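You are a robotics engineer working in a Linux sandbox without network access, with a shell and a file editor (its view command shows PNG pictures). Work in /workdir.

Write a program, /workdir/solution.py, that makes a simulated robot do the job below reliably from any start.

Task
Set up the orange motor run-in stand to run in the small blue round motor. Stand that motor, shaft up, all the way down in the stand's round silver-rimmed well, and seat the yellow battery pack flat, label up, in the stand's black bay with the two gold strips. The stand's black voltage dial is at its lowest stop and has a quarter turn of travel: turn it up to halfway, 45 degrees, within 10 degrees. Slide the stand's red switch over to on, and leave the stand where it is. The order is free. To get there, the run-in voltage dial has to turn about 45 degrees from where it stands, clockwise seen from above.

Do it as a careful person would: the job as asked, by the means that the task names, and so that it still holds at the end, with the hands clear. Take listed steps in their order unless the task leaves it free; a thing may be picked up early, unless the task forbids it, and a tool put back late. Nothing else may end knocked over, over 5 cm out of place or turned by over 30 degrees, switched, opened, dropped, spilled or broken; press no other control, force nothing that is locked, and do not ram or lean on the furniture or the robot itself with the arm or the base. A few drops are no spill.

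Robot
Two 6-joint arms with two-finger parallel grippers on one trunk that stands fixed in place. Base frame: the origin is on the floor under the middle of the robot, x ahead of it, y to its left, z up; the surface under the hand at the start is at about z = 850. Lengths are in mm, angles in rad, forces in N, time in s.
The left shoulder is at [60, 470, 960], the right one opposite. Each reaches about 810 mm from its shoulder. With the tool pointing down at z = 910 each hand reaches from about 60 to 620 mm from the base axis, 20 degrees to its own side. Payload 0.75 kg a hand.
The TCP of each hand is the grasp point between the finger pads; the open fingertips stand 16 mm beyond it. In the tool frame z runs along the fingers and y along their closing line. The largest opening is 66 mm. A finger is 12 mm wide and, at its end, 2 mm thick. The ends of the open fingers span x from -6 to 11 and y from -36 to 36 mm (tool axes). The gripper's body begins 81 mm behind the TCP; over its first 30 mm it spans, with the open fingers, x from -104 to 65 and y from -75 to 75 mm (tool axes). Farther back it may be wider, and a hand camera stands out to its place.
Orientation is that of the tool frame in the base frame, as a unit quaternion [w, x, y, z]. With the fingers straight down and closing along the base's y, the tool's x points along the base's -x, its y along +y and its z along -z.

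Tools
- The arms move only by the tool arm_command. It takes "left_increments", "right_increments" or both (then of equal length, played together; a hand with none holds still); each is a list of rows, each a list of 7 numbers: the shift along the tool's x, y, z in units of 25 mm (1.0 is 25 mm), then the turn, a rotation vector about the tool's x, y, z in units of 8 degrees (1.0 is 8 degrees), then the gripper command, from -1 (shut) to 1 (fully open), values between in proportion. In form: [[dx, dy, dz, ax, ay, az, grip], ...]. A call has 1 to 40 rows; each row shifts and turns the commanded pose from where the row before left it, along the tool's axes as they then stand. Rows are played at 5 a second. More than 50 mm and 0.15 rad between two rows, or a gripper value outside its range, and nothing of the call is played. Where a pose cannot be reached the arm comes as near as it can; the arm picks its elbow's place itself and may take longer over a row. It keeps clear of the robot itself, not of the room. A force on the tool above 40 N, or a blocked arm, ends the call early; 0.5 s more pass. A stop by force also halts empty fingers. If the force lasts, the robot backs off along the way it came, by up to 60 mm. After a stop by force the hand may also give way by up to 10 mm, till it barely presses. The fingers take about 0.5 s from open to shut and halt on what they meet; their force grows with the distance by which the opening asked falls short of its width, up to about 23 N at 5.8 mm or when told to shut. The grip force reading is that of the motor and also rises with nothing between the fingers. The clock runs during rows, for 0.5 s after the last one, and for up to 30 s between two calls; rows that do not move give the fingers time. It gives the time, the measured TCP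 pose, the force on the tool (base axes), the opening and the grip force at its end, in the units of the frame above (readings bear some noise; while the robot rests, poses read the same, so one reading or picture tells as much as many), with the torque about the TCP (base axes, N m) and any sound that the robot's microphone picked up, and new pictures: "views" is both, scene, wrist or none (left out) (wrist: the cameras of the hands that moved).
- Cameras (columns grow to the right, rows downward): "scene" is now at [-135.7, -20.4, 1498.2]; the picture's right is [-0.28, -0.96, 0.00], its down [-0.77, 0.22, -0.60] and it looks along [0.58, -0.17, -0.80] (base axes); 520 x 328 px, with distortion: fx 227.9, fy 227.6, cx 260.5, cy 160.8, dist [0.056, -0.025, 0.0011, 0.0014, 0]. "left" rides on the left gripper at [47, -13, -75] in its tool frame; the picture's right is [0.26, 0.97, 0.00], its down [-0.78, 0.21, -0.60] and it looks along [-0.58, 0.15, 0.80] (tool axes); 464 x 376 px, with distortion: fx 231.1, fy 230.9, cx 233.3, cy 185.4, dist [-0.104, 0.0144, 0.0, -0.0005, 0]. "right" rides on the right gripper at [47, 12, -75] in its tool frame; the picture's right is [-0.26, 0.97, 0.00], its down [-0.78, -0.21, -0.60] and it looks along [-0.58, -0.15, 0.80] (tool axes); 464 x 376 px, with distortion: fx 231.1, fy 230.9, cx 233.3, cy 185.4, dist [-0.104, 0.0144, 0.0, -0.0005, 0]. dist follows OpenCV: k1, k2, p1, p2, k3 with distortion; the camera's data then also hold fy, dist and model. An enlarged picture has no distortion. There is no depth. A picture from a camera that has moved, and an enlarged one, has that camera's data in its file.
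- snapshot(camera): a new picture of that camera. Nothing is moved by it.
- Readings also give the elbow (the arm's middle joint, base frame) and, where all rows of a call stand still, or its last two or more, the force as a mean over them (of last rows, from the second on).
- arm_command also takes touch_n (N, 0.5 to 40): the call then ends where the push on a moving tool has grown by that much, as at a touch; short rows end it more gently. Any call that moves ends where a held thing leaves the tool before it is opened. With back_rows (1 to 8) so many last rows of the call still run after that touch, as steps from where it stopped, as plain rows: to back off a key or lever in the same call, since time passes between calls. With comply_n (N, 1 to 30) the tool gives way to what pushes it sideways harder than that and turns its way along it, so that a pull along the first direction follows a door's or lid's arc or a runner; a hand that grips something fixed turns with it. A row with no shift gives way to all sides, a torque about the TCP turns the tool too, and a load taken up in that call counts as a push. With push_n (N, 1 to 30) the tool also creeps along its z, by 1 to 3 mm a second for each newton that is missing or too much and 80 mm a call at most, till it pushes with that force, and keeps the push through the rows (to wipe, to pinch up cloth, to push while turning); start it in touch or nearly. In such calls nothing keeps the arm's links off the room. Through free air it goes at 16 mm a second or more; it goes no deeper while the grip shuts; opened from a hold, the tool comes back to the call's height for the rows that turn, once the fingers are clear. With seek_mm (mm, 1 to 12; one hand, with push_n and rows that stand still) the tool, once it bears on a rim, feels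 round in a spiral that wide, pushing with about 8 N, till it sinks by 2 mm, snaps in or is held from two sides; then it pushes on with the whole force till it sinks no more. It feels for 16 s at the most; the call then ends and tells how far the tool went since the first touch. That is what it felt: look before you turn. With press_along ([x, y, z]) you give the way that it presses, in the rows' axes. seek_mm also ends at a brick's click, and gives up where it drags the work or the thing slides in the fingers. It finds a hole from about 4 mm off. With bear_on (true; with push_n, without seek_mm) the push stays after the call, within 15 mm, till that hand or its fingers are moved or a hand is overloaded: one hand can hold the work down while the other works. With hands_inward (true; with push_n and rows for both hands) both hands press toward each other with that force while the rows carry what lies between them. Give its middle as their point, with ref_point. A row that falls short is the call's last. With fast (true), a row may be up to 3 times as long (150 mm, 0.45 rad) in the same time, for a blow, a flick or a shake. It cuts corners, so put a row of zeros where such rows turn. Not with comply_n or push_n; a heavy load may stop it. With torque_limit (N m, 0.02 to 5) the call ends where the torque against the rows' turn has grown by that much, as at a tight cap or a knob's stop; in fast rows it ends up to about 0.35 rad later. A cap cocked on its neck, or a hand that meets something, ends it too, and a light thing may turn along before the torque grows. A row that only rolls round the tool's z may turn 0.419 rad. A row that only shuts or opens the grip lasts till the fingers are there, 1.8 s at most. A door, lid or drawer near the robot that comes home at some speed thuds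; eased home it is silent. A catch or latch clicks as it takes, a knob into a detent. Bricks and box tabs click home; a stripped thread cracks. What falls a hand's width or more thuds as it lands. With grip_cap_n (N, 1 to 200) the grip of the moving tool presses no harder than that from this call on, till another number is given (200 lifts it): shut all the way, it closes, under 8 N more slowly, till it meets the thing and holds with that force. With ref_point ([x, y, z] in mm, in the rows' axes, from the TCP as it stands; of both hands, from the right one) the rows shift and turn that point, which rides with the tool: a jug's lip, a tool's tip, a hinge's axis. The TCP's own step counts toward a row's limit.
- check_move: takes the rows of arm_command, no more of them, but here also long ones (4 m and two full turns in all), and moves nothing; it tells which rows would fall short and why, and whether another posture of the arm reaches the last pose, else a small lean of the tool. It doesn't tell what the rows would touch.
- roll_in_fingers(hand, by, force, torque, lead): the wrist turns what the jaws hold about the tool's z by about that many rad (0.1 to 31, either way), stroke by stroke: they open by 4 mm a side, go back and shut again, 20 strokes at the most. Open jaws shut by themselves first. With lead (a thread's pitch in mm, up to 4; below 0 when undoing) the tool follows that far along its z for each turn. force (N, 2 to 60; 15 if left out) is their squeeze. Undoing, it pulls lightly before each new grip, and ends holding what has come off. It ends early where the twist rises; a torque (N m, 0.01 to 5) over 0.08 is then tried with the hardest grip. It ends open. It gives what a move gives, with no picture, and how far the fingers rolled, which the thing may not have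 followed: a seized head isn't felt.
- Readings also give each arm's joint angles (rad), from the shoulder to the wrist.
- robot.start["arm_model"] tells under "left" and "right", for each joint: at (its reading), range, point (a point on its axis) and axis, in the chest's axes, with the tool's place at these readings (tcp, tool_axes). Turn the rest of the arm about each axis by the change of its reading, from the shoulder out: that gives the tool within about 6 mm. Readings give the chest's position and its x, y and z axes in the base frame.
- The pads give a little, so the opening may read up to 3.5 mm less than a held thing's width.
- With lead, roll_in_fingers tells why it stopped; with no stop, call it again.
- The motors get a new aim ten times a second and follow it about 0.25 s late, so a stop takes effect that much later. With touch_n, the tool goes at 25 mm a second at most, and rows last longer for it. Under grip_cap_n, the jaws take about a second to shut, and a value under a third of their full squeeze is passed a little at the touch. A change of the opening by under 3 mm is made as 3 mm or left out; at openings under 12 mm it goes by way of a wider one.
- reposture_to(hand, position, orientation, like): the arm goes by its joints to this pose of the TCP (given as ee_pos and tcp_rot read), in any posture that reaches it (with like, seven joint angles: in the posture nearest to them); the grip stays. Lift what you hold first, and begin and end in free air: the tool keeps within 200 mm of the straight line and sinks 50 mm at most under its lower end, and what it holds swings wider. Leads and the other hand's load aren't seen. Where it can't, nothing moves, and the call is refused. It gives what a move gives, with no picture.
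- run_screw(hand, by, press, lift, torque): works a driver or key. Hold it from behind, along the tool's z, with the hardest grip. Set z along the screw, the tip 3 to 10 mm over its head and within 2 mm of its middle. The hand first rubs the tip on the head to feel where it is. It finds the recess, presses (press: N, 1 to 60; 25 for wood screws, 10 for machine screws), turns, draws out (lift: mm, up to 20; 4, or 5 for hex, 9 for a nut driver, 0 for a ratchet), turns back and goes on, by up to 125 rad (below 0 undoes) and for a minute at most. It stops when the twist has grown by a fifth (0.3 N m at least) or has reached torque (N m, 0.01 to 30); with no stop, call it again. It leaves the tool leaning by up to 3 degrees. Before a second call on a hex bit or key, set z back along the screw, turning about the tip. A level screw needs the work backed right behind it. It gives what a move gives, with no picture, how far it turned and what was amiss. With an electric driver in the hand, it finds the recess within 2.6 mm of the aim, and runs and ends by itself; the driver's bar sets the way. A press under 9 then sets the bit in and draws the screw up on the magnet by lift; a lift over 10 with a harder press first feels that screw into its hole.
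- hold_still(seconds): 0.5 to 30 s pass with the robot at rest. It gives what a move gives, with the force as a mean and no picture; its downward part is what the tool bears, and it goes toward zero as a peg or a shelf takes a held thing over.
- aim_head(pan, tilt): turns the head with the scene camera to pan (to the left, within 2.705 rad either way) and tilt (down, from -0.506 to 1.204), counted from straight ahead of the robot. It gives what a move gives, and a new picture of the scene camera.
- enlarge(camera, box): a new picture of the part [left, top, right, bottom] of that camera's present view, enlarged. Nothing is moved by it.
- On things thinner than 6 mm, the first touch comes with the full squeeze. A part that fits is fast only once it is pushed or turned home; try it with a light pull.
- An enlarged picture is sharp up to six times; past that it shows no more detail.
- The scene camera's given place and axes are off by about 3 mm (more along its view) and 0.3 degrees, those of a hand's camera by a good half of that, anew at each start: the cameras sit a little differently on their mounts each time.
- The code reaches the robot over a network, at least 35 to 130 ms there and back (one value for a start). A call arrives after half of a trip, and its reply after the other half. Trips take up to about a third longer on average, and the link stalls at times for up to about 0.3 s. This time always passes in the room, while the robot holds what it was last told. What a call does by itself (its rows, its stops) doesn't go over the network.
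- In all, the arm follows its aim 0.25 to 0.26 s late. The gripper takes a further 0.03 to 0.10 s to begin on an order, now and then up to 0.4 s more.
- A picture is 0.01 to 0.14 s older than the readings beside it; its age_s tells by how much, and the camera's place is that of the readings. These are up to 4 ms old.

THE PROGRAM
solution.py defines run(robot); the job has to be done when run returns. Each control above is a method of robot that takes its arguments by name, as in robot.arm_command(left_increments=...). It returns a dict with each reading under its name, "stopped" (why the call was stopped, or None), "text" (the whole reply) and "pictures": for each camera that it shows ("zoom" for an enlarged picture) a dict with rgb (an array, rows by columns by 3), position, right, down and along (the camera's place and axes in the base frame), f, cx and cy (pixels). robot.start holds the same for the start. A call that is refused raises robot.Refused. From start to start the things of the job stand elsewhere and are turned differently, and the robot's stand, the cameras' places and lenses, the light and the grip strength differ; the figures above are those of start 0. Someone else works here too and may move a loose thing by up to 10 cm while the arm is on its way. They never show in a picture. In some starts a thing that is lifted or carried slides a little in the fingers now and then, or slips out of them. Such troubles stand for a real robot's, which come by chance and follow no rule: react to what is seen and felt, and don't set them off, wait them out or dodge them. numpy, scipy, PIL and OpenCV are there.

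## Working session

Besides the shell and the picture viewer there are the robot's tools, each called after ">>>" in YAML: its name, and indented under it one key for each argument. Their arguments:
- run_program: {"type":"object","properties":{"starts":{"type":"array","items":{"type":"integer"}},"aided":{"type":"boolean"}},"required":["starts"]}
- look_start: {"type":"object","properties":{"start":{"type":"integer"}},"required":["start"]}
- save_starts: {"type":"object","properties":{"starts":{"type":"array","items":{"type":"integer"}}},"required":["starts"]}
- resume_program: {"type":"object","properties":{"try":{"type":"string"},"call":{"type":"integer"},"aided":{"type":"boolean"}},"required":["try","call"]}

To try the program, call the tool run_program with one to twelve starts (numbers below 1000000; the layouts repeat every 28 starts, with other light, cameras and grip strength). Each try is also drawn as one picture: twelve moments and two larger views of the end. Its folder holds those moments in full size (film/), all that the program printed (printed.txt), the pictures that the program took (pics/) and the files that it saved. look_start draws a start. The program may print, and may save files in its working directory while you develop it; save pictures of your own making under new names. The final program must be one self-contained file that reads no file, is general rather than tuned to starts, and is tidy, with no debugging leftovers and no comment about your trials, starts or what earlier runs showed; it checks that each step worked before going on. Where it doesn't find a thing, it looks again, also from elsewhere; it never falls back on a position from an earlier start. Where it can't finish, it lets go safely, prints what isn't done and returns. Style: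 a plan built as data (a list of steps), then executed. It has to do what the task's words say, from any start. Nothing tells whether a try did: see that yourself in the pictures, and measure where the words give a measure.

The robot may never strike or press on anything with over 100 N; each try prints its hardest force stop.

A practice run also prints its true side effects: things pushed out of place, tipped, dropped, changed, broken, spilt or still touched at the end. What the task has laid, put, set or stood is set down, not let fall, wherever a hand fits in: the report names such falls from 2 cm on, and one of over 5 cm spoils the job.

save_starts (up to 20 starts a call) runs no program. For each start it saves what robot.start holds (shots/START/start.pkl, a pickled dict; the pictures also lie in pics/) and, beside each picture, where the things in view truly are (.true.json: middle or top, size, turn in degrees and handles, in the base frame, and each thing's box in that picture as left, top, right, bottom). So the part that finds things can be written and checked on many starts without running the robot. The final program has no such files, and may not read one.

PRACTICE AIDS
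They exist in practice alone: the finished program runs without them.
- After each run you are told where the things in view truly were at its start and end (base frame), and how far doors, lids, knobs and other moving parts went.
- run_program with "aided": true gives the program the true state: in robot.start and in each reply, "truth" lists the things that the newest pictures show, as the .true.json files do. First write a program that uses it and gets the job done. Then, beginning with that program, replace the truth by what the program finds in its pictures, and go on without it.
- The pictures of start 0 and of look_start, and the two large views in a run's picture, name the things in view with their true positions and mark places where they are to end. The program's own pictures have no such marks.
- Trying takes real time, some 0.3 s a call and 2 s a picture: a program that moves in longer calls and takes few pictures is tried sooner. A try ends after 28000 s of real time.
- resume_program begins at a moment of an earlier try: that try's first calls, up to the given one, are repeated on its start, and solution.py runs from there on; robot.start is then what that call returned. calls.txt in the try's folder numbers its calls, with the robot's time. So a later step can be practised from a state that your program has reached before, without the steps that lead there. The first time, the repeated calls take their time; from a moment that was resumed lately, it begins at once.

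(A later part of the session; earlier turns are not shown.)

```bash
cd /workdir && cat build.sh && wc -l src/*.py && cat src/a_vision.py
```

```text
cd /workdir
cat src/a_vision.py src/b_models.py src/c_arm.py src/d_job.py > lib.py
if [ "$1" = final ]; then cp lib.py solution.py; else cat lib.py src/z_dev.py > solution.py; fi
python3 -c "import solution"
  285 src/a_vision.py
  206 src/b_models.py
  189 src/c_arm.py
  445 src/d_job.py
   80 src/z_dev.py
 1205 total
"""Sets up the motor run-in stand: motor in the well, pack in the bay, dial to halfway, switch on.

The head camera finds the things. The hands are then steered by their own cameras: outline models of the
stand, the motor and the pack are laid on each picture, so that the arm's own errors drop out.
Poses are 4 x 4 matrices, lengths are in mm, and angles are in degrees except those of the joints.
"""
from collections import namedtuple
from itertools import product

import cv2
import numpy as np
from scipy.ndimage import map_coordinates
from scipy.spatial.transform import Rotation

TABLE = 850.0


class Trouble(Exception):
    """A step did not work out; it can be tried again."""


# ---------------------------------------------------------------- geometry

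inv = np.linalg.inv
norm = np.linalg.norm


def pose(rotation=None, position=(0, 0, 0)):
    T = np.eye(4)
    T[:3, :3] = np.eye(3) if rotation is None else rotation
    T[:3, 3] = position
    return T


def shift(x=0.0, y=0.0, z=0.0):
    return pose(None, (x, y, z))


def about(axis, radians):
    return cv2.Rodrigues(np.asarray(axis, float) * radians)[0]


def turn(axis, degrees):
    return pose(about(np.eye(3)["xyz".index(axis)], np.radians(degrees)))


def rotation_vector(matrix):
    return Rotation.from_matrix(matrix[:3, :3]).as_rotvec()


def apply(T, points):
    return np.asarray(points, float) @ T[:3, :3].T + T[:3, 3]


def nudge(T, step):
    return pose(about(step[3:], 1) @ T[:3, :3], T[:3, 3] + step[:3])


def angle_between(u, v):
    return np.arctan2(norm(np.cross(u, v)), u @ v)


def angle_about(axis, u, v):
    return np.arctan2(axis @ np.cross(u, v), u @ v - (axis @ u) * (axis @ v))


def tilt(T):
    return np.degrees(np.arccos(np.clip(T[2, 2], -1, 1)))


def heading(T):
    return np.degrees(np.arctan2(T[1, 0], T[0, 0]))


def between(A, B, share):
    """The pose that lies a share of the way from A to B."""
    return nudge(A, share * np.r_[B[:3, 3] - A[:3, 3], rotation_vector(B @ inv(A))])


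def apart(A, B):
    """The distance and the angle between two poses."""
    return norm(A[:3, 3] - B[:3, 3]), np.degrees(norm(rotation_vector(inv(A) @ B)))


def spun_like(T, other):
    """T, turned about its own z axis to face the way that the other pose does."""
    return T @ turn("z", np.degrees(angle_about(T[:3, 2], T[:3, 0], other[:3, 0])))


def box(x, y, half_x, half_y, *heights):
    return np.array([(x + i * half_x, y + j * half_y, z) for z in heights for i in (-1, 1) for j in (-1, 1)], float)


def ring(x, y, radius, *heights):
    a = np.linspace(0, 2 * np.pi, 40, endpoint=False)
    return np.vstack([np.c_[x + radius * np.cos(a), y + radius * np.sin(a), np.full(len(a), z)] for z in heights])


def rounded_box(half_x, half_y, low, high, radius):
    a, e = np.meshgrid(np.radians([0, 30, 60, 90]), np.radians([0, 22, 45, 68, 90]))
    corner = np.c_[half_x - radius + radius * (np.cos(a) * np.cos(e)).ravel(),
                   half_y - radius + radius * (np.sin(a) * np.cos(e)).ravel(),
                   high - radius + radius * np.sin(e).ravel()]
    corner = np.vstack([corner, corner[:4] * [1, 1, 0] + [0, 0, low]])
    return np.vstack([corner * [i, j, 1] for i in (-1, 1) for j in (-1, 1)])


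# ---------------------------------------------------------------- pictures

# For each colour: its range of hues, and how strong it has to be as a share of the brightness.
HUES = {"orange": (12, 48, 0.25), "yellow": (30, 82, 0.21), "blue": (205, 250, 0.7), "any": (0, 360, 0.42)}


def white_balance(picture):
    """Gains that make the grey parts of a whole picture grey."""
    rgb = cv2.blur(picture["rgb"], (5, 5)).reshape(-1, 3).astype(np.float32)
    level = rgb.mean(1)
    grey = rgb[(level > 30) & (level < 220) & (np.ptp(rgb, axis=1) < 0.35 * level)]
    if len(grey) < 100:
        return np.ones(3, np.float32)
    return 1 / np.median(grey / grey.mean(1, keepdims=True), 0)


class View:
    """A picture with its camera. `blind` lists solids that hide what lies behind them."""

    def __init__(self, picture, gains=None, blind=()):
        axes = np.array([picture[k] for k in ("right", "down", "along")]).T
        self.T = pose(Rotation.from_matrix(axes).as_matrix(), picture["position"])
        self.focal = np.array([picture["f"], picture.get("fy", picture["f"])], float)
        self.centre = np.array([picture["cx"], picture["cy"]], float)
        self.dist = np.array(picture.get("dist", np.zeros(5)), float)
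        self.size = np.array(picture["rgb"].shape[1::-1])
        self.gains = white_balance(picture) if gains is None else gains
        self.blind = list(blind)
        self.rgb = cv2.GaussianBlur(picture["rgb"].astype(np.float32), (0, 0), 0.7) * self.gains
        r, g, b = np.moveaxis(self.rgb, 2, 0)
        self.channel = {"orange": r - b, "yellow": g - b - 0.85 * (r - g), "blue": 2 * b - r - g, "red": r - g,
                        "any": np.ptp(self.rgb, axis=2), "light": (r + g + b) / 3}

    def flat(self, points):
        local = (np.asarray(points, float) - self.T[:3, 3]) @ self.T[:3, :3]
        return local[..., :2] / np.maximum(local[..., 2:], 1.0)

    def project(self, points):
        flat = self.flat(points)
        x, y = flat[..., 0], flat[..., 1]
        k1, k2, p1, p2, k3 = self.dist
        rr = np.minimum(x * x + y * y, 3.0)
        gain = 1 + rr * (k1 + rr * (k2 + rr * k3))
        bent = np.stack([x * gain + 2 * p1 * x * y + p2 * (rr + 2 * x * x),
                         y * gain + 2 * p2 * x * y + p1 * (rr + 2 * y * y)], -1)
        return bent * self.focal + self.centre

    def on_level(self, pixels, height):
        """Where the rays through the pixels meet a level plane."""
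        flat = (np.asarray(pixels, float).reshape(-1, 1, 2) - self.centre) / self.focal
        flat = cv2.undistortPoints(flat, np.eye(3), self.dist)[:, 0]
        rays = np.c_[flat, np.ones(len(flat))] @ self.T[:3, :3].T
        return self.T[:3, 3] + rays * (height - self.T[2, 3]) / np.minimum(rays[:, 2:], -0.02)

    def scale(self, point):
        """Pixels per mm at a point."""
        return self.focal[0] / norm(point - self.T[:3, 3])

    def sample(self, name, pixels):
        return map_coordinates(self.channel[name], [pixels[..., 1], pixels[..., 0]], order=1, mode="nearest")

    def shows(self, pixels, margin=3):
        return ((pixels >= margin) & (pixels <= self.size - 1 - margin)).all(-1)

    def outline(self, solid):
        """Those of a convex solid's points that make up its outline, in order."""
        return solid[cv2.convexHull(self.flat(solid).astype(np.float32) * 1000, returnPoints=False)[:, 0]]

    def depth_inside(self, solid, points):
        """How many pixels inside a solid's outline the points appear (negative: outside)."""
        corners = self.flat(self.outline(solid))
        sides = np.roll(corners, -1, 0) - corners
        inward = np.c_[-sides[:, 1], sides[:, 0]] / (norm(sides, axis=1)[:, None] + 1e-12)
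        return (self.flat(points) @ inward.T - (corners * inward).sum(1)).min(1) * self.focal[0]

    def paint(self, solid, without=()):
        """The mask of a solid's outline, less those of others."""
        mask = np.zeros(self.size[::-1], np.uint8)
        for part, value in [(solid, 1)] + [(part, 0) for part in without]:
            corners = np.clip(self.project(self.outline(part)), -3000, 3000)
            cv2.fillPoly(mask, [np.round(corners * 8).astype(np.int32)], value, shift=3)
        return mask > 0

    def mask(self, colour):
        low, high, strength = HUES[colour]
        hue, _, value = np.moveaxis(cv2.cvtColor(self.rgb, cv2.COLOR_RGB2HSV), 2, 0)
        return (hue >= low) & (hue <= high) & (self.channel[colour] > strength * np.maximum(value, 50))

    def patches(self, colour, height, smallest, largest, gap=2.5):
        """Patches of a colour, each as its place on a level plane and its pixels; areas are in square mm."""
        mask = self.mask(colour).astype(np.uint8)
        middle = self.on_level(self.size / 2, height)[0]
        reach = int(np.clip(round(gap * self.scale(middle)), 1, 8))
        count, labels = cv2.connectedComponents(cv2.dilate(mask, np.ones((reach + 1, reach + 1), np.uint8)))
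        labels *= mask
        found = []
        for label in np.nonzero(np.bincount(labels.ravel(), minlength=count)[1:] >= 6)[0] + 1:
            pixels = np.argwhere(labels == label)[:, ::-1]
            place = self.on_level(pixels.mean(0), height)[0]
            if smallest <= len(pixels) / self.scale(place) ** 2 <= largest:
                found.append((place, pixels))
        return found


# The outline of a convex solid that has more (sign 1) or less (sign -1) of a colour than what is round it.
Edge = namedtuple("Edge", "solid colour sign within hidden_by weight", defaults=((), (), 1.0))


def edge_points(view, T, edge, spacing=4.0):
    """Points along the visible part of an outline, with their pixels and outward normals."""
    corners = view.outline(apply(T, edge.solid))
    closed = np.vstack([corners, corners[:1]])
    run = np.r_[0, np.cumsum(norm(np.diff(view.flat(closed), axis=0), axis=1))] * view.focal[0]
    count = int(np.clip(run[-1] / spacing, 12, 300))
    at = (np.arange(count) + 0.4) * run[-1] / count
    k = np.clip(np.searchsorted(run, at) - 1, 0, len(corners) - 1)
    side = closed[k + 1] - closed[k]
    points = closed[k] + side * ((at - run[k]) / (run[k + 1] - run[k] + 1e-9))[:, None]
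    pixels = view.project(points)
    along = view.project(points + side * 0.01) - pixels
    along /= norm(along, axis=1)[:, None] + 1e-12
    keep = view.shows(pixels) & (np.abs(view.flat(points)).max(1) < 1.5)
    for solid in edge.within:
        keep &= view.depth_inside(apply(T, solid), points) > 1.5
    for solid in [apply(T, solid) for solid in edge.hidden_by] + view.blind:
        keep &= view.depth_inside(solid, points) < -2.5
    return points[keep], pixels[keep], np.c_[along[:, 1], -along[:, 0]][keep]


def find_edges(view, T, edges, reach):
    """Searches across the outlines; gives their points, where these were found, normals, strengths and weights."""
    steps = np.arange(-reach - 1.5, reach + 1.6, 0.5)
    offsets = steps[2:-2]
    found = []
    for edge in edges:
        points, pixels, normals = edge_points(view, T, edge)
        lines = pixels[:, None] + steps[None, :, None] * normals[:, None]
        aside = np.c_[-normals[:, 1], normals[:, 0]][:, None]
        profile = sum(view.sample(edge.colour, lines + k * aside) for k in (-1, 0, 1)) / 3
        drop = edge.sign * (profile[:, :-4] - profile[:, 4:])
        best = np.argmax(drop[:, 1:-1] * np.exp(-0.5 * (offsets[1:-1] / (reach + 1)) ** 2), 1) + 1
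        rows = np.arange(len(points))
        for _ in range(2):
            best = np.clip(best + np.argmax([drop[rows, best + k] for k in (-1, 0, 1)], 0) - 1, 1, len(offsets) - 2)
        a, b, c = (drop[rows, best + k] for k in (-1, 0, 1))
        offset = offsets[best] + 0.25 * np.clip((a - c) / np.minimum(a - 2 * b + c, -1e-6), -2, 2)
        strength = np.clip((b - 5) / 15, 0, 1) * (b >= np.maximum(a, c))
        found.append((points, pixels + offset[:, None] * normals, normals, strength, np.full(len(b), edge.weight)))
    return [np.concatenate(column) for column in zip(*found)]


def fit(view, guess, edges_from, reaches, loose, start=None):
    """Lays a model's outlines on a picture; gives its pose and the share of the outlines that agree.

    `reaches` are the search widths (pixels) of the passes, `loose` is how far the guess may be off:
    sideways and in height (mm), in tilt and in heading (degrees).
    """
    T = guess if start is None else start
    prior = 1 / np.square(np.r_[loose[0], loose[0], loose[1], np.radians([loose[2], loose[2], loose[3]])])
    probes = np.diag([0.1] * 3 + [1e-3] * 3)
    for reach in reaches:
        edges = edges_from(apply(inv(T), view.T[:3, 3]))
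        points, pixels, normals, strength, weight = find_edges(view, T, edges, reach)
        if len(points) < 15:
            return T, 0.0
        local = apply(inv(T), points)

        def miss(P):
            return ((view.project(apply(P, local)) - pixels) * normals).sum(1)

        for narrowing in (1.0, 0.5, 0.3):
            error = miss(T)
            slope = np.stack([(miss(nudge(T, d)) - error) / d.sum() for d in probes], 1)
            w = weight * strength / (1 + (error / (narrowing * reach)) ** 2) ** 2
            off = np.r_[T[:3, 3] - guess[:3, 3], rotation_vector(T @ inv(guess))]
            T = nudge(T, -np.linalg.solve(slope.T @ (slope * w[:, None]) + np.diag(prior),
                                          slope.T @ (w * error) + prior * off))
    return T, float(np.average((np.abs(miss(T)) < 1.5) & (strength > 0.1), weights=weight))
```

```bash
cd /workdir && cat src/b_models.py
```

```text
# ---------------------------------------------------------------- the things

class Thing:
    """A model of something to be seen.

    `rests` are the poses in which it can lie on a level support, and `patch_area` bounds the patch of its colour.
    `coloured(eye)` gives the solid that shows that colour and those that cover some of it, `edges(eye)` its outlines.
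    """

    def closely(self, view, guess, T, loose):
        """A fit from a pose T that is nearly right."""
        return fit(view, guess, self.edges, (6, 4, 3, 2), loose, T)


class Stand(Thing):
    """Origin: under its middle. x is to the right and y away from someone who reads its lettering."""
    name, colour, height = "stand", "orange", 26.0
    patch_area = (6000, 32000)
    rests = [turn("z", a) for a in range(0, 360, 10)]
    PLATE, DIAL, HALFWAY, SWITCH, TRAVEL = 26.0, (4.0, -26.0), 90.0, (-47.0, -28.6), 8.0
    body = rounded_box(75, 54.9, 6.7, PLATE, 4.1)
    display = box(0, 22, 25.85, 13.8, 25.6, 26)
    bay = rounded_box(19.75, 28.75, PLATE, 36.8, 1) + [-50, 14, 0]
    mouth = box(-50, 14, 17, 26, 36.8)
    well = ring(48, 20, 17, PLATE, 41.6)
    dial = ring(*DIAL, 10.8, PLATE, 42.1)
    slot = box(-43, SWITCH[1], 8.95, 4.5, PLATE)
    knob = rounded_box(3.9, 3.7, PLATE, 34, 0.8) + [*SWITCH, 0]
    knob_way = np.vstack([knob, knob + [TRAVEL, 0, 0]])
    surface = np.vstack([[(x, y, 26) for x in range(-75, 76, 5) for y in range(-55, 56, 5)], well[40:], dial[40:],
                         [(x, y, 37) for x in (-70, -50, -30) for y in range(-15, 44, 4)]])

    def under(self, T, point, margin=0.0):
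        """Whether the stand at T is under a point."""
        return bool((np.abs(apply(inv(T), point)[:2]) < np.array([75, 55]) + margin).all())

    def coloured(self, eye):
        return self.body, [self.display, self.bay, self.dial, self.well[40:]]

    def edges(self, eye):
        tall = [self.bay, self.well, self.dial]
        return [Edge(self.body, "orange", 1, (), tall + [self.knob_way]),
                Edge(self.display, "orange", -1, [self.body], tall),
                Edge(self.bay, "orange", -1, [self.body], [self.display, self.dial, self.knob_way, self.slot]),
                Edge(self.dial, "orange", -1, [self.body], [self.display, self.bay, self.well]),
                Edge(self.well[40:], "orange", -1, [self.body], [self.display, self.dial]),
                Edge(ring(*self.DIAL, 6.7, 42.1), "light", 1),
                Edge(box(-57, 14, 2.1, 20.1, 27.6), "orange", 1, [self.mouth]),
                Edge(box(-43, 14, 2.1, 20.1, 27.6), "orange", 1, [self.mouth])]

    def pointer(self, view, T):
        """The direction of the dial's white pointer, anticlockwise from the stand's x."""
        angles = np.arange(0.0, 360.0, 1.0)
        rays = np.c_[np.cos(np.radians(angles)), np.sin(np.radians(angles)), np.zeros(len(angles))]
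        light = sum(view.sample("light", view.project(apply(T, rays * radius + [*self.DIAL, 42.3])))
                    for radius in (8.0, 8.6, 9.2)) / 3
        light -= np.median(light)
        if light.max() < 15:
            raise Trouble("the dial's pointer can't be seen")
        near = np.argmax(light) + np.arange(-10, 11)
        return float(np.average(near, weights=np.maximum(light[near % 360] - light.max() / 2, 0)))

    def slider(self, view, T):
        """How far the red switch stands from off."""
        places = np.arange(-2.0, self.TRAVEL + 2.1, 0.2)
        contrast = []
        for place in places:
            _, pixels, normals = edge_points(view, T @ shift(place), Edge(self.knob, "red", 1), 2.0)
            drop = view.sample("red", pixels - 1.5 * normals) - view.sample("red", pixels + 1.5 * normals)
            contrast.append(drop.mean() if len(drop) > 8 else 0.0)
        if max(contrast) < 15:
            raise Trouble("the switch can't be seen")
        return float(places[np.argmax(contrast)])


class Motor(Thing):
    """Origin: under its middle, with z along the shaft and x towards a screw hole."""
    name, colour, round = "motor", "blue", True
    seat, seat_depth, seat_rim = shift(48, 20, Stand.PLATE), 16.0, ring(48, 20, 14.2, 42)[::4]
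    height, radius, grip_point = 31.2, 12.2, (0, 0, 25.5)
    spins, play = [turn("z", a) for a in range(0, 360, 15)], 0.75
    patch_area = (40, 620)
    solid = ring(0, 0, radius, 0, height)
    sleeve = ring(0, 0, 12.5, 8.2, 26.15)
    head = ring(0, 0, 12.5, 26.15, height)
    foot = ring(0, 0, 12.5, 0, 8.2)
    shaft = np.vstack([ring(0, 0, 3.2, height, 33.2), ring(0, 0, 1.2, 43)])
    rests = [np.eye(4)] + [turn("z", a) @ shift(-15, 0, 12.2) @ turn("y", 90) for a in range(0, 360, 20)]

    def coloured(self, eye):
        return self.sleeve, [self.head] if eye[2] > 26 else [self.foot] if eye[2] < 8 else []

    def edges(self, eye):
        sleeve, covers = self.coloured(eye)
        return [Edge(sleeve, "blue", 1, (), covers, 0.3)] + [Edge(cover, "blue", -1, [sleeve]) for cover in covers]

    def edges_with_top(self, eye):
        holes = [ring(s * 8.5, 0, 1.2, self.height) for s in (-1, 1)]
        holes += [ring(0, s * 7.66, 1.8, self.height + 0.15) for s in (-1, 1)]
        return (self.edges(eye) + [Edge(hole, "light", -1, (), [self.shaft]) for hole in holes]
                + [Edge(ring(0, 0, 11.32, self.height), "light", 1, (), [self.shaft], 0.3)])

    def closely(self, view, guess, T, loose):
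        """Uses the holes in the top as well, where that is in view."""
        eye = apply(inv(T), view.T[:3, 3])
        if eye[2] < self.height + 0.2 * norm(eye):
            return super().closely(view, guess, T, loose)
        angles = np.arange(0, 180, 3)
        across = [(s * r, 0, self.height) for s in (-1, 1) for r in (7.5, 8.5, 9.5)]
        light = view.sample("light", view.project([apply(T @ turn("z", a), across) for a in angles]))
        spins = [turn("z", angles[np.argmin(light.sum(1))] + a) for a in (0, 90)]
        fits = [fit(view, guess @ spin, self.edges_with_top, (8, 5, 3, 2), (*loose[:3], 20), T @ spin) for spin in spins]
        T, share = max(fits, key=lambda found: found[1])
        return spun_like(T, guess), share


class Pack(Thing):
    """Origin: under its middle, with z out of the label and y towards the terminal end."""
    name, colour, round = "battery pack", "yellow", False
    seat, seat_depth, seat_rim = shift(-50, 14, 28), 9.0, Stand.mouth[[0, 2, 3, 1]]
    height, radius, grip_point = 17.0, 28.0, (0, 0, 14.5)
    spins, play = [np.eye(4)], 1.1
    patch_area = (200, 2200)
    solid = rounded_box(15, 24.2, 0.5, height, 1.5)
    label = box(0, -6.5, 13.2, 15.5, height)
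    end = np.array([(x, 24.2, z) for x in (-13.55, 13.55) for z in (1.5, 15)])
    rests = [turn("z", a) @ rest for a in range(0, 360, 15) for rest in (
        np.eye(4), shift(z=17) @ turn("y", 180),
        shift(-8.5, 0, 15) @ turn("y", 90), shift(8.5, 0, 15) @ turn("y", -90),
        shift(0, 8.5, 24) @ turn("x", 90), shift(0, -8.5, 24) @ turn("x", -90))]

    def coloured(self, eye):
        ends = [self.end * [1, np.sign(eye[1]), 1]] * int(abs(eye[1]) > 25)
        return self.solid, ends + [self.label] * int(eye[2] > self.height + 5)

    def edges(self, eye):
        solid, covers = self.coloured(eye)
        return ([Edge(solid, "yellow", 1, (), [cover for cover in covers if cover is not self.label])]
                + [Edge(cover, "yellow", -1, [solid]) for cover in covers])


STAND, MOTOR, PACK = Stand(), Motor(), Pack()


def painted(view, thing, T):
    solid, covers = thing.coloured(apply(inv(T), view.T[:3, 3]))
    return view.paint(apply(T, solid), [apply(T, cover) for cover in covers])


def overlap(a, b):
    return (a & b).sum() / max((a | b).sum(), 1)


def patch_mask(view, pixels):
    mask = np.zeros(view.size[::-1], bool)
    mask[pixels[:, 1], pixels[:, 0]] = True
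    return mask


def laid_on(view, thing, T, pixels):
    """T, shifted level so that the thing's coloured part is centred on the pixels."""
    for _ in range(2):
        middle = apply(T, (0, 0, thing.height / 2))
        shown = np.argwhere(painted(view, thing, T))[:, ::-1]
        whole = len(shown) and view.shows(shown, 1).all()
        here, there = view.on_level([shown.mean(0) if whole else view.project(middle), pixels.mean(0)], middle[2])
        T = shift(*(there - here)) @ T
    return T


def recognise(view, thing, place, pixels, level=TABLE):
    """The resting pose of the thing that best explains a patch of its colour, and how well it does."""
    patch = patch_mask(view, pixels)
    poses = [laid_on(view, thing, shift(*place[:2], level) @ rest, pixels) for rest in thing.rests]
    poses.sort(key=lambda T: -overlap(painted(view, thing, T), patch))
    upright = [T for T in poses if tilt(T) < 1]
    best = []
    for T in poses[:4] + upright[:2]:
        T, share = fit(view, T, thing.edges, (6, 4, 3), (10, 0.05, 0.05, 15))
        best.append(((share + overlap(painted(view, thing, T), patch)) / 2, T))
    return max(best, key=lambda pair: pair[0])


def track(view, thing, guess, loose):
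    """The pose of a thing near a guess. Where the outlines agree poorly, the fit begins anew from round about."""
    best, best_share = thing.closely(view, guess, guess, loose)
    for a, b in product((0, -4, 4), repeat=2):
        if best_share > 0.72:
            break
        swing = view.T @ turn("x", a) @ turn("y", b) @ inv(view.T)
        T, _ = fit(view, guess, thing.edges, (20, 14, 10), loose, swing @ guess)
        T, share = thing.closely(view, guess, T, loose)
        if share > best_share + 0.02:
            best, best_share = T, share
    if best_share < 0.4:
        raise Trouble(f"the {thing.name} isn't seen where it was expected")
    return best


def near_walls(view, rim):
    """Those walls under a seat's rim that hide the lower part of what stands in the seat."""
    sides = zip(rim, np.roll(rim, -1, 0))
    return [np.array([a, b, a - (0, 0, 16), b - (0, 0, 16)]) for a, b in sides
            if np.cross(b - a, view.T[:3, 3] - a)[2] < 0]
```

```bash
cd /workdir && cat src/c_arm.py
```

```text
# ---------------------------------------------------------------- cameras and arms

class Camera:
    """`view` is its latest picture, and `stand` the stand's pose as this camera last saw it."""

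    def __init__(self, robot, name):
        self.robot, self.name = robot, name
        self.view = self.stand = None

    def blind(self):
        return []

    def look(self, reply=None):
        reply = reply or self.robot.snapshot(camera=self.name)
        self.view = View(reply["pictures"][self.name], blind=self.blind())
        return self.view

    def close_up(self, point, half):
        """An enlarged view of what lies within `half` mm of a point."""
        size = self.view.size
        part = np.clip(2 * half * self.view.scale(point) / size[1], 1 / 6, 1) * size
        corner = np.clip(self.view.project(point) - part / 2, 0, size - part)
        reply = self.robot.enlarge(camera=self.name, box=np.round(np.r_[corner, corner + part]).astype(int).tolist())
        return View(reply["pictures"]["zoom"], self.view.gains, self.blind())


def fingers_at(heading, lean):
    """The tool with its finger pads round the origin. It leans towards the heading, the camera trailing."""
    return turn("z", heading) @ turn("y", 180 - lean) @ shift(z=-11)


def opening_for(width):
    return min(width + 26, Arm.WIDEST)


def clearance(tool, opening, obstacles):
    """How far the fingers and the gripper's body are from a cloud of points; 0 if they would touch the table."""
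    corners = np.vstack([box(0, 0, 6, opening / 2 + 2, 16), box(-19.5, 0, 84.5, 75, -75, -111)])
    if apply(tool, corners)[:, 2].min() < TABLE + 2:
        return 0.0
    x, y, z = apply(inv(tool), obstacles).T
    back, outside = 16 - z, np.abs(y) - opening / 2
    fingers = np.max([-back, np.abs(x) - 6 - 0.2 * back, -outside, outside - 2 - 0.33 * back], 0)
    body = np.max([z + 75, np.abs(x + 19.5) - 84.5, np.abs(y) - 75], 0) - 6
    return min(fingers.min(), body.min())


class Arm(Camera):
    """One arm with its gripper and camera.

    Its joints are soft and stop short of their aim, on one side or the other of a band of play.
    The aim is therefore kept apart from the tool's pose, and is set ahead by that slack.
    """
    JOINTS = [0, 1, 3, 4, 5, 6]
    PLAY = np.array([0.0035, 0.027, 0.010, 0.003, 0.006, 0.004])
    WIDEST = 66.0

    def __init__(self, robot, side):
        super().__init__(robot, side)
        model = robot.start["arm_model"][side]
        chest = pose(np.transpose(robot.start["chest axes"]), robot.start["chest position"])
        self.at, self.range, points, axes = (np.array(model[key], float)[self.JOINTS]
                                             for key in ("at", "range", "point", "axis"))
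        self.points = apply(chest, points)
        self.axes = axes @ chest[:3, :3].T / norm(axes, axis=1)[:, None]
        self.home = chest @ pose(Rotation.from_matrix(np.transpose(model["tool_axes"])).as_matrix(), model["tcp"])
        self.wrist = apply(inv(self.home), self.points[4])
        self.read(robot.start)
        self.aim, self.most_slack, self.opening = self.tool, self.PLAY / 2, self.WIDEST
        self.parked, self.load = False, None

    def read(self, reply):
        w, x, y, z = reply[f"{self.name}_tcp_rot"]
        self.tool = pose(Rotation.from_quat([x, y, z, w]).as_matrix(), reply[f"{self.name}_ee_pos"])
        self.width = reply[f"{self.name}_gripper_width"]

    def blind(self):
        half = self.width / 2
        finger = np.vstack([box(1, half + 1, 7, 2, 17), box(0, half + 12, 18, 13, -45)])
        return [apply(self.tool, finger * [1, side, 1]) for side in (-1, 1)]

    def forward(self, joints):
        T = np.eye(4)
        for axis, point, angle in zip(self.axes, self.points, joints - self.at):
            rotation = about(axis, angle)
            T = T @ pose(rotation, point - rotation @ point)
        return T @ self.home

    def joints(self, T):
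        """The joint angles for a tool pose, with the elbow and the wrist bent as they are at the start."""
        a, shoulder, elbow = self.axes, self.points[1], self.points[2]
        upper, fore, reach = shoulder - elbow, self.points[4] - elbow, apply(T, self.wrist) - shoulder
        bend = np.arccos(np.clip((upper @ upper + fore @ fore - reach @ reach) / (2 * norm(upper) * norm(fore)), -1, 1))
        q = np.zeros(6)
        q[2] = np.copysign(bend, angle_about(a[2], upper, fore)) - angle_about(a[2], upper, fore)
        q[0] = angle_about(a[0], fore - upper, reach)
        q[1] = angle_about(a[1], about(a[2], q[2]) @ fore - upper, about(a[0], -q[0]) @ reach)
        rest = (about(a[0], q[0]) @ about(a[1], q[1]) @ about(a[2], q[2])).T @ T[:3, :3]
        along, across = self.home[:3, 2], self.home[:3, 0]
        pitch = angle_about(a[4], a[3], along)
        q[4] = np.copysign(angle_between(a[3], rest[:, 2]), pitch) - pitch
        q[3] = angle_about(a[3], about(a[4], q[4]) @ along, rest[:, 2])
        q[5] = angle_about(a[5], across, (about(a[3], q[3]) @ about(a[4], q[4])).T @ rest[:, 0])
        return (q + self.at + np.pi) % (2 * np.pi) - np.pi

    def strain(self, T):
        """0 for a tool pose that is easy for this arm, infinite for one that it can't take with room to spare."""
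        reach = norm(apply(T, self.wrist) - self.points[1])
        if not 200 < reach < 585:
            return np.inf
        q = self.joints(T)
        room = min((q - self.range[:, 0]).min(), (self.range[:, 1] - q).min(), abs(q[4]) - 0.2)
        return np.inf if room < 0.15 else (max(reach - 500, 0) / 60) ** 2 + (max(0.4 - room, 0) / 0.25) ** 2

    def play(self, rows, **options):
        grip = self.opening / self.WIDEST * 2 - 1
        rows = [[*map(float, row), grip] for row in rows]
        self.parked = False
        for first in range(0, len(rows), 40):
            reply = self.robot.arm_command(**{f"{self.name}_increments": rows[first:first + 40]}, **options)
            self.read(reply)
            if reply["stopped"]:
                self.aim, self.most_slack = self.tool, self.PLAY / 2
                raise Trouble(f"the {self.name} arm was stopped: {reply['stopped']}")

    def follow(self, path, pace):
        """Moves the tool along path(0..1), by about `pace` mm a row."""
        samples = [path(share) for share in np.linspace(0, 1, 13)]
        strides = np.array([apart(A, B) for A, B in zip(samples, samples[1:])])
        count = max(1, int(np.ceil(12 * (strides / [pace, min(4.5, pace / 3)]).max())))
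        start = joints = self.joints(self.tool)
        slack, rows = self.joints(self.aim) - joints, []
        for share in np.arange(1, count + 1) / count:
            way = self.joints(path(share)) - joints
            joints = joints + way
            slack += (self.most_slack - self.PLAY * (way < 0) - slack) * np.clip(np.abs(way) / 0.002, 0, 1)
            aim = self.forward(joints + slack)
            stride, self.aim = inv(self.aim) @ aim, aim
            rows.append(np.r_[stride[:3, 3] / 25, np.degrees(rotation_vector(stride)) / 8])
        self.play(rows + [np.zeros(6)])
        slack = self.joints(self.aim) - self.joints(self.tool)
        moved = np.abs(self.joints(self.tool) - start) > 0.002
        self.most_slack = np.where(moved & (np.abs(way) > 0.0005), slack + self.PLAY * (way < 0),
                                   np.clip(self.most_slack, slack, slack + self.PLAY))

    def move(self, target, pace=8.0):
        start = self.tool
        self.follow(lambda share: between(start, target, share), pace)

    def travel(self, target, height):
        """Rises to a height, swings over to above the target evenly in all joints, and comes down to it."""
        def raised(T):
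            return shift(z=max(0, TABLE + height - T[2, 3])) @ T

        def path(share):
            T = self.forward(self.joints(start) * (1 - share) + self.joints(end) * share)
            T[2, 3] = start[2, 3] * (1 - share) + end[2, 3] * share
            return T

        if self.tool[2, 3] < TABLE + height - 5:
            self.move(raised(self.tool), 12)
        start, end = self.tool, raised(target)
        self.follow(path, 28)
        if end[2, 3] > target[2, 3] + 5:
            self.move(target, 12)

    def grip(self, opening, force=200):
        self.opening = float(np.clip(opening, 0, self.WIDEST))
        self.play([np.zeros(6)] * 4, grip_cap_n=force)

    def open_up(self):
        """Lets go. Fingertips that are wedged between the thing and a wall are eased and drawn out first."""
        for _ in range(4):
            held = self.width
            self.grip(max(self.opening, opening_for(held)))
            if self.width > min(held + 8, self.opening - 3):
                self.load = None
                return
            self.grip(held - 1)
            self.move(shift(z=6) @ self.tool, 3)
        raise Trouble(f"the {self.name} fingers don't open")

    def park(self):
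        if not self.parked:
            x, y, _ = self.points[1]
            self.travel(shift(x + 170, y * 0.85, TABLE + 240) @ fingers_at(-30 * np.sign(y), 0), 125)
            self.parked = True
```

```bash
cd /workdir && sed -n 1,330p src/d_job.py
```

```text
# ---------------------------------------------------------------- choosing how to hold and carry

LEANS = (-40, -35, -20, -10, 0, 10, 20, 25, 30, 35, 40, 50, 55)
RELAY_SPOTS = [(x, -112) for x in (-100, -50, 0, 50, 100)] + [(x, y) for x in (-135, 135) for y in (-55, 10)]
HOVER, CARRY_HEIGHT = 70.0, 95.0

# `grasp` is the tool's pose in the frame of the thing, and `width` that of the thing between the fingers.
Hold = namedtuple("Hold", "cost arm grasp width")
Carry = namedtuple("Carry", "cost hold goal")


class Planner:
    """Weighs tool poses by reach, view and room, given the stand's pose and points on everything in the way."""

    def __init__(self, arms, stand, obstacles):
        self.arms, self.stand, self.obstacles = arms, stand, obstacles

    def effort(self, arm, tool, opening):
        if abs(tool[2, 1]) > 0.4 or tool[2, 2] > -0.5:
            return np.inf
        cost = ((np.degrees(np.arctan2(-tool[2, 0], -tool[2, 2])) - 18) / 22) ** 4
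        cost += max(arm.strain(T) for T in (tool, tool @ shift(z=-HOVER), shift(z=55) @ tool))
        if cost == np.inf:
            return cost
        if STAND.under(self.stand, tool[:3, 3], 10):
            cost += (np.degrees(angle_between(tool[:3, 1], -self.stand[:3, 0])) / 35) ** 2
            tool = shift(z=9) @ tool
        room = clearance(tool, opening, self.obstacles)
        return np.inf if room < 2 else cost + (max(12 - room, 0) / 6) ** 2

    def holds(self, thing, T):
        """The ways to take a thing that rests at T, the easiest first."""
        rest = max(thing.rests, key=lambda rest: round(rest[2, :3] @ T[2, :3], 6))
        x, y, z = apply(rest, thing.grip_point)
        headings = range(0, 360, 90 if not thing.round else 15 if tilt(rest) < 1 else 180)
        holds = []
        for direction, lean in product(headings, LEANS):
            grasp = inv(rest) @ shift(x, y, max(z, 12)) @ fingers_at(direction, lean)
            width = np.ptp(thing.solid @ grasp[:3, 1])
            holds += [Hold(self.effort(arm, T @ grasp, opening_for(width)) + (width > 40), arm, grasp, width)
                      for arm in self.arms]
        return sorted((hold for hold in holds if hold.cost < np.inf), key=lambda hold: hold.cost)

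    def cheapest(self, thing, holds, goals):
        """The easiest carry with one of the holds to one of the goals, which are pairs of a pose and a cost."""
        best = Carry(np.inf, None, None)
        for hold, (goal, cost), spin in product(holds, goals, thing.spins):
            if hold.cost + cost < best.cost:
                total = hold.cost + cost + self.effort(hold.arm, goal @ spin @ hold.grasp, opening_for(hold.width))
                if total < best.cost:
                    best = Carry(total, hold, goal @ spin)
        return best

    def next_carry(self, thing, T):
        """Straight to the seat if that is easy, else to a free spot on the table from where it is."""
        seat, holds = self.stand @ thing.seat, self.holds(thing, T)
        best = self.cheapest(thing, holds, [(seat, 0)])
        if best.cost > 6:
            spots = [shift(*spot) for spot in apply(self.stand, [(x, y, 0) for x, y in RELAY_SPOTS])]
            spots += [] if STAND.under(self.stand, T[:3, 3]) else [shift(*T[:2, 3], TABLE)]
            spots = [spot for spot in spots if norm(self.obstacles[:, :2] - spot[:2, 3], axis=1).min() > 42]
            upright = [spot @ rest for spot in spots for rest in thing.rests if tilt(rest) < 1]
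            seating = self.holds(thing, seat)[:6]
            relays = [(goal, 4 + self.cheapest(thing, seating, [(goal, 0)]).cost) for goal in upright]
            relays.sort(key=lambda relay: relay[1])
            best = min(best, self.cheapest(thing, holds, relays), key=lambda carry: carry.cost)
            if best.cost == np.inf:
                best = self.cheapest(thing, holds, [(spot @ rest, tilt(rest) / 10)
                                                    for spot in spots[:5] for rest in thing.rests])
        if best.cost == np.inf:
            raise Trouble(f"no hand can take the {thing.name} as it lies")
        return best

    def hold_on_stand(self, point, directions, opening, sweep=0.0):
        """The easiest hold round a point of the stand that can also be turned by `sweep` about it."""
        holds = []
        for arm, direction, lean in product(self.arms, directions, range(15, 45, 5)):
            grasps = [shift(*point) @ fingers_at(direction + turned, lean) for turned in (0, sweep)]
            cost = sum(self.effort(arm, self.stand @ grasp, opening) for grasp in grasps)
            holds.append(Hold(cost, arm, grasps[0], opening))
        hold = min(holds, key=lambda hold: hold.cost)
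        if hold.cost == np.inf:
            raise Trouble("no hand can get at that part of the stand")
        return hold


# ---------------------------------------------------------------- the job

class Job:
    def __init__(self, robot):
        self.robot = robot
        self.head = Camera(robot, "scene")
        self.arms = [Arm(robot, side) for side in ("left", "right")]
        self.stand = None
        self.seated = set()
        self.clutter = []

    # Finding things

    def park(self, but=None):
        for arm in self.arms:
            if arm is not but:
                arm.park()

    def lookouts(self):
        """Yields cameras with a new picture of the table: the head turned a few ways, then each hand."""
        self.park()
        for pan, down in ((0.0, 0.9), (0.4, 0.8), (-0.4, 0.8)):
            self.head.look(self.robot.aim_head(pan=pan, tilt=down))
            yield self.head
        for arm in self.arms:
            x, y, _ = arm.points[1]
            arm.travel(shift(x + 370, y * 0.25, TABLE + 170) @ fingers_at(-50 * np.sign(y), 25), 170)
            arm.look()
            yield arm
            arm.park()

    def within_reach(self, place):
        return any(place[0] > arm.points[1][0] and norm(place - arm.points[1]) < 760 for arm in self.arms)

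    def sighting(self, camera, thing, place, half):
        """How well a close-up of a place shows the thing, and its pose there."""
        level = TABLE + STAND.PLATE * (thing is not STAND and STAND.under(self.stand, place, -8))
        view = camera.close_up(place, half)
        patches = view.patches(thing.colour, place[2], *thing.patch_area)
        sightings = [recognise(view, thing, *patch, level) for patch in patches if norm(patch[0] - place) < half / 2]
        return max(sightings, key=lambda sighting: sighting[0], default=(0.0, None))

    def find_stand(self):
        for camera in self.lookouts():
            patches = camera.view.patches(STAND.colour, TABLE + STAND.PLATE, *STAND.patch_area)
            for place, _ in sorted(patches, key=lambda patch: np.ptp(patch[1], axis=0).max()):
                score, T = self.sighting(camera, STAND, place, 100) if self.within_reach(place) else (0.0, None)
                if score > 0.6:
                    self.stand = camera.stand = T
                    return camera
        raise Trouble("the stand wasn't found")

    def find(self, thing):
        """The pose of a loose thing. Other coloured things near it are noted as clutter."""
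        best_score, best = 0.0, None
        for camera in self.lookouts():
            views = [camera.close_up(self.stand[:3, 3] * [1, 0, 1] + [-20, y, 0], 210) for y in (230, -230)]
            places = [place for view in views
                      for place, _ in view.patches(thing.colour, TABLE + thing.height / 2, *thing.patch_area)]
            places = [place for k, place in enumerate(places)
                      if self.within_reach(place) and all(norm(place - other) > 20 for other in places[:k])]
            for place in sorted(places, key=lambda place: STAND.under(self.stand, place, 10)):
                score, T = self.sighting(camera, thing, place, 60)
                if score > best_score:
                    best_score, best = score, T
                if best_score > 0.75:
                    break
            if best_score > 0.6:
                middle = apply(best, (0, 0, thing.height / 2))
                self.clutter = [point for view in views for _, pixels in view.patches("any", TABLE, 40, np.inf)
                                for point in view.on_level(pixels[::5], TABLE + 10) + (0, 0, 10)
                                if norm(point - middle) > thing.radius + 18 and not STAND.under(self.stand, point, 30)]
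                return best
        raise Trouble(f"the {thing.name} wasn't found")

    def planner(self):
        seated = [apply(self.stand @ thing.seat, thing.solid) for thing in self.seated]
        obstacles = np.vstack([apply(self.stand, STAND.surface), *seated, *self.clutter])
        return Planner(self.arms, self.stand, obstacles)

    def see_stand(self, camera, covers=()):
        """Finds the stand in the camera's latest picture, where `covers` hide some of it."""
        first = camera.stand is None
        guess = self.stand if first else camera.stand
        seated = [apply(guess @ thing.seat, thing.solid) for thing in self.seated]
        camera.view.blind = camera.blind() + seated + list(covers)
        camera.stand = track(camera.view, STAND, guess, (15, 15, 5, 5) if first else (3, 3, 1, 1))
        return camera.stand

    def see(self, camera, thing, guess, loose, in_seat=False):
        """A loose thing's pose from a close-up."""
        view = camera.close_up(apply(guess, (0, 0, thing.height / 2)), thing.radius + 18)
        if in_seat:
            view.blind += near_walls(view, apply(camera.stand, thing.seat_rim))
        return track(view, thing, guess, loose)

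    def see_load(self, arm, in_seat=False):
        """Looks at what the hand holds, which may have slid in the fingers; gives its pose."""
        thing, hold = arm.load
        if arm.width < hold.width - 5:
            raise Trouble(f"the {thing.name} has slipped out of the fingers")
        arm.look()
        T = self.see(arm, thing, arm.tool @ inv(hold.grasp), (3, 3, 4, 4), in_seat)
        arm.load = thing, hold._replace(grasp=inv(T) @ arm.tool)
        return T

    # Moving things

    def hover(self, arm, tool, opening):
        self.park(but=arm)
        arm.opening = opening
        arm.stand = None
        arm.travel(tool @ shift(z=-HOVER), CARRY_HEIGHT)
        arm.look()

    def close_in(self, arm, grasp, measure, tolerance):
        """Brings the tool to a grasp along its own axis; `measure` gives the frame of the grasp from a new look."""
        target = measure() @ grasp
        for gap in (36, 16, 5, 0):
            for _ in range(3):
                aim = target @ shift(z=-gap)
                arm.move(aim if apart(aim, arm.tool)[1] > 1.5 else pose(arm.tool[:3, :3], aim[:3, 3]), 7)
                arm.look()
                target = measure() @ grasp
                off = (inv(target) @ arm.tool)[:3, 3] + (0, 0, gap)
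                miss = max(norm(off[:2]) - gap / 8, abs(off[2]) - gap / 3)
                if miss < tolerance:
                    break
            if miss > tolerance + 3:
                raise Trouble("the hand doesn't settle where it should")

    def pick(self, thing, T, hold):
        arm = hold.arm
        self.hover(arm, T @ hold.grasp, opening_for(hold.width))
        middle = apply(T, (0, 0, thing.height / 2))
        patches = arm.view.patches(thing.colour, middle[2], *thing.patch_area)
        patch = min(patches, key=lambda patch: norm(patch[0] - middle), default=None)
        if patch is None or norm(patch[0] - middle) > 45:
            raise Trouble(f"the {thing.name} is no longer where it was seen")
        seen = laid_on(arm.view, thing, T, patch[1])

        def measure():
            nonlocal seen
            seen = self.see(arm, thing, seen, (8, 8, 3, 6))
            if apart(seen, T)[1] > 20:
                raise Trouble(f"the {thing.name} no longer lies as it was seen")
            return seen

        self.close_in(arm, hold.grasp, measure, 2.0)
        taken = arm.tool
        arm.grip(0)
        if abs(arm.width - hold.width + 1) > 4:
            raise Trouble(f"the fingers missed the {thing.name}")
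        grasp = inv(seen) @ taken
        arm.load = thing, hold._replace(grasp=grasp @ shift(y=inv(grasp)[1, 3] + inv(grasp)[1, 2] * thing.height / 2))
        arm.move(shift(z=30) @ arm.tool, 6)
        self.see_load(arm)

    def offset(self, arm, goal, in_seat=False):
        """The pose of the load in the frame of its goal on the stand."""
        T = self.see_load(arm, in_seat)
        stand = self.see_stand(arm, [apply(T, arm.load[0].solid)])
        return inv(stand @ goal) @ T

    def steer(self, arm, goal, off, height):
        """Moves the load from an offset to a height over its goal and gives the new offset."""
        thing, hold = arm.load
        aim = spun_like(np.eye(4), off) if thing.round else np.eye(4)
        if apart(off, aim)[1] < (1.5 if height > thing.seat_depth + 10 else 3.5):
            aim = pose(off[:3, :3])
        arm.move(arm.stand @ goal @ shift(z=height) @ aim @ hold.grasp, 4)
        return self.offset(arm, goal, in_seat=height < thing.seat_depth)

    def insert(self, arm, goal):
        """Lowers the load into its seat in short downward strokes, which the arm follows best."""
        thing, hold = arm.load
        rim = thing.seat_depth
        arm.stand = None
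        arm.travel(self.stand @ goal @ shift(z=rim + 40) @ hold.grasp, CARRY_HEIGHT)
        off = self.offset(arm, goal)
        for attempt in range(5):
            for gap in (23, 15, 9, 4, 1.5):
                off = self.steer(arm, goal, off, rim + gap)
                if gap < 5 and norm(off[:2, 3]) < thing.play + 0.2 * attempt:
                    break
            else:
                continue
            fingertips = apply(arm.load[1].grasp, box(0, 0, 6, 0, 16))[:, 2].min()
            lowest = np.clip(rim + 1.5 - fingertips, -1, rim - 4)
            for height in (rim - 4.5, lowest, lowest - 1):
                off = self.steer(arm, goal, off, height)
                if off[2, 3] < max(lowest, 0) + 1.5:
                    return self.release(arm)
                if off[2, 3] > rim - 1.5:
                    break
        raise Trouble(f"the {thing.name} doesn't go into its seat")

    def put_down(self, arm, goal):
        """Lowers the load onto the table till the tool no longer follows."""
        grasp = arm.load[1].grasp
        arm.travel(shift(z=25) @ goal @ grasp, CARRY_HEIGHT)
        if arm.width > arm.load[1].width - 5:
            arm.move(shift(z=9) @ goal @ grasp, 5)
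            for _ in range(7):
                before = arm.tool[2, 3]
                arm.move(shift(z=-3) @ arm.tool, 3)
                if before - arm.tool[2, 3] < 1.3:
                    break
        self.release(arm)

    def release(self, arm):
        arm.open_up()
        arm.move(arm.tool @ shift(z=-HOVER), 7)

    def let_go(self):
        """After trouble: what is still held is set down on the table, and the hands draw back."""
        for arm in self.arms:
            if arm.load and arm.width > arm.load[1].width - 5:
                thing, hold = arm.load
                spots = [(self.stand @ shift(x, y) @ turn("z", a), 0) for x, y in RELAY_SPOTS for a in (0, 90, 180, 270)]
                carry = self.planner().cheapest(thing, [hold], spots)
                if carry.hold:
                    self.put_down(arm, carry.goal)
            if not arm.parked:
                arm.open_up()
                arm.park()
        self.stand = None

    # The steps; each gives the arm whose camera is left looking at the result

    def install(self, thing):
        self.seated.discard(thing)
        for _ in range(5):
            T = self.find(thing)
            _, hold, goal = self.planner().next_carry(thing, T)
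            self.pick(thing, T, hold)
            if STAND.under(self.stand, goal[:3, 3]):
                self.insert(hold.arm, inv(self.stand) @ goal)
                self.seated.add(thing)
                return hold.arm
            self.put_down(hold.arm, goal)
        raise Trouble(f"the {thing.name} didn't get to its seat")
```

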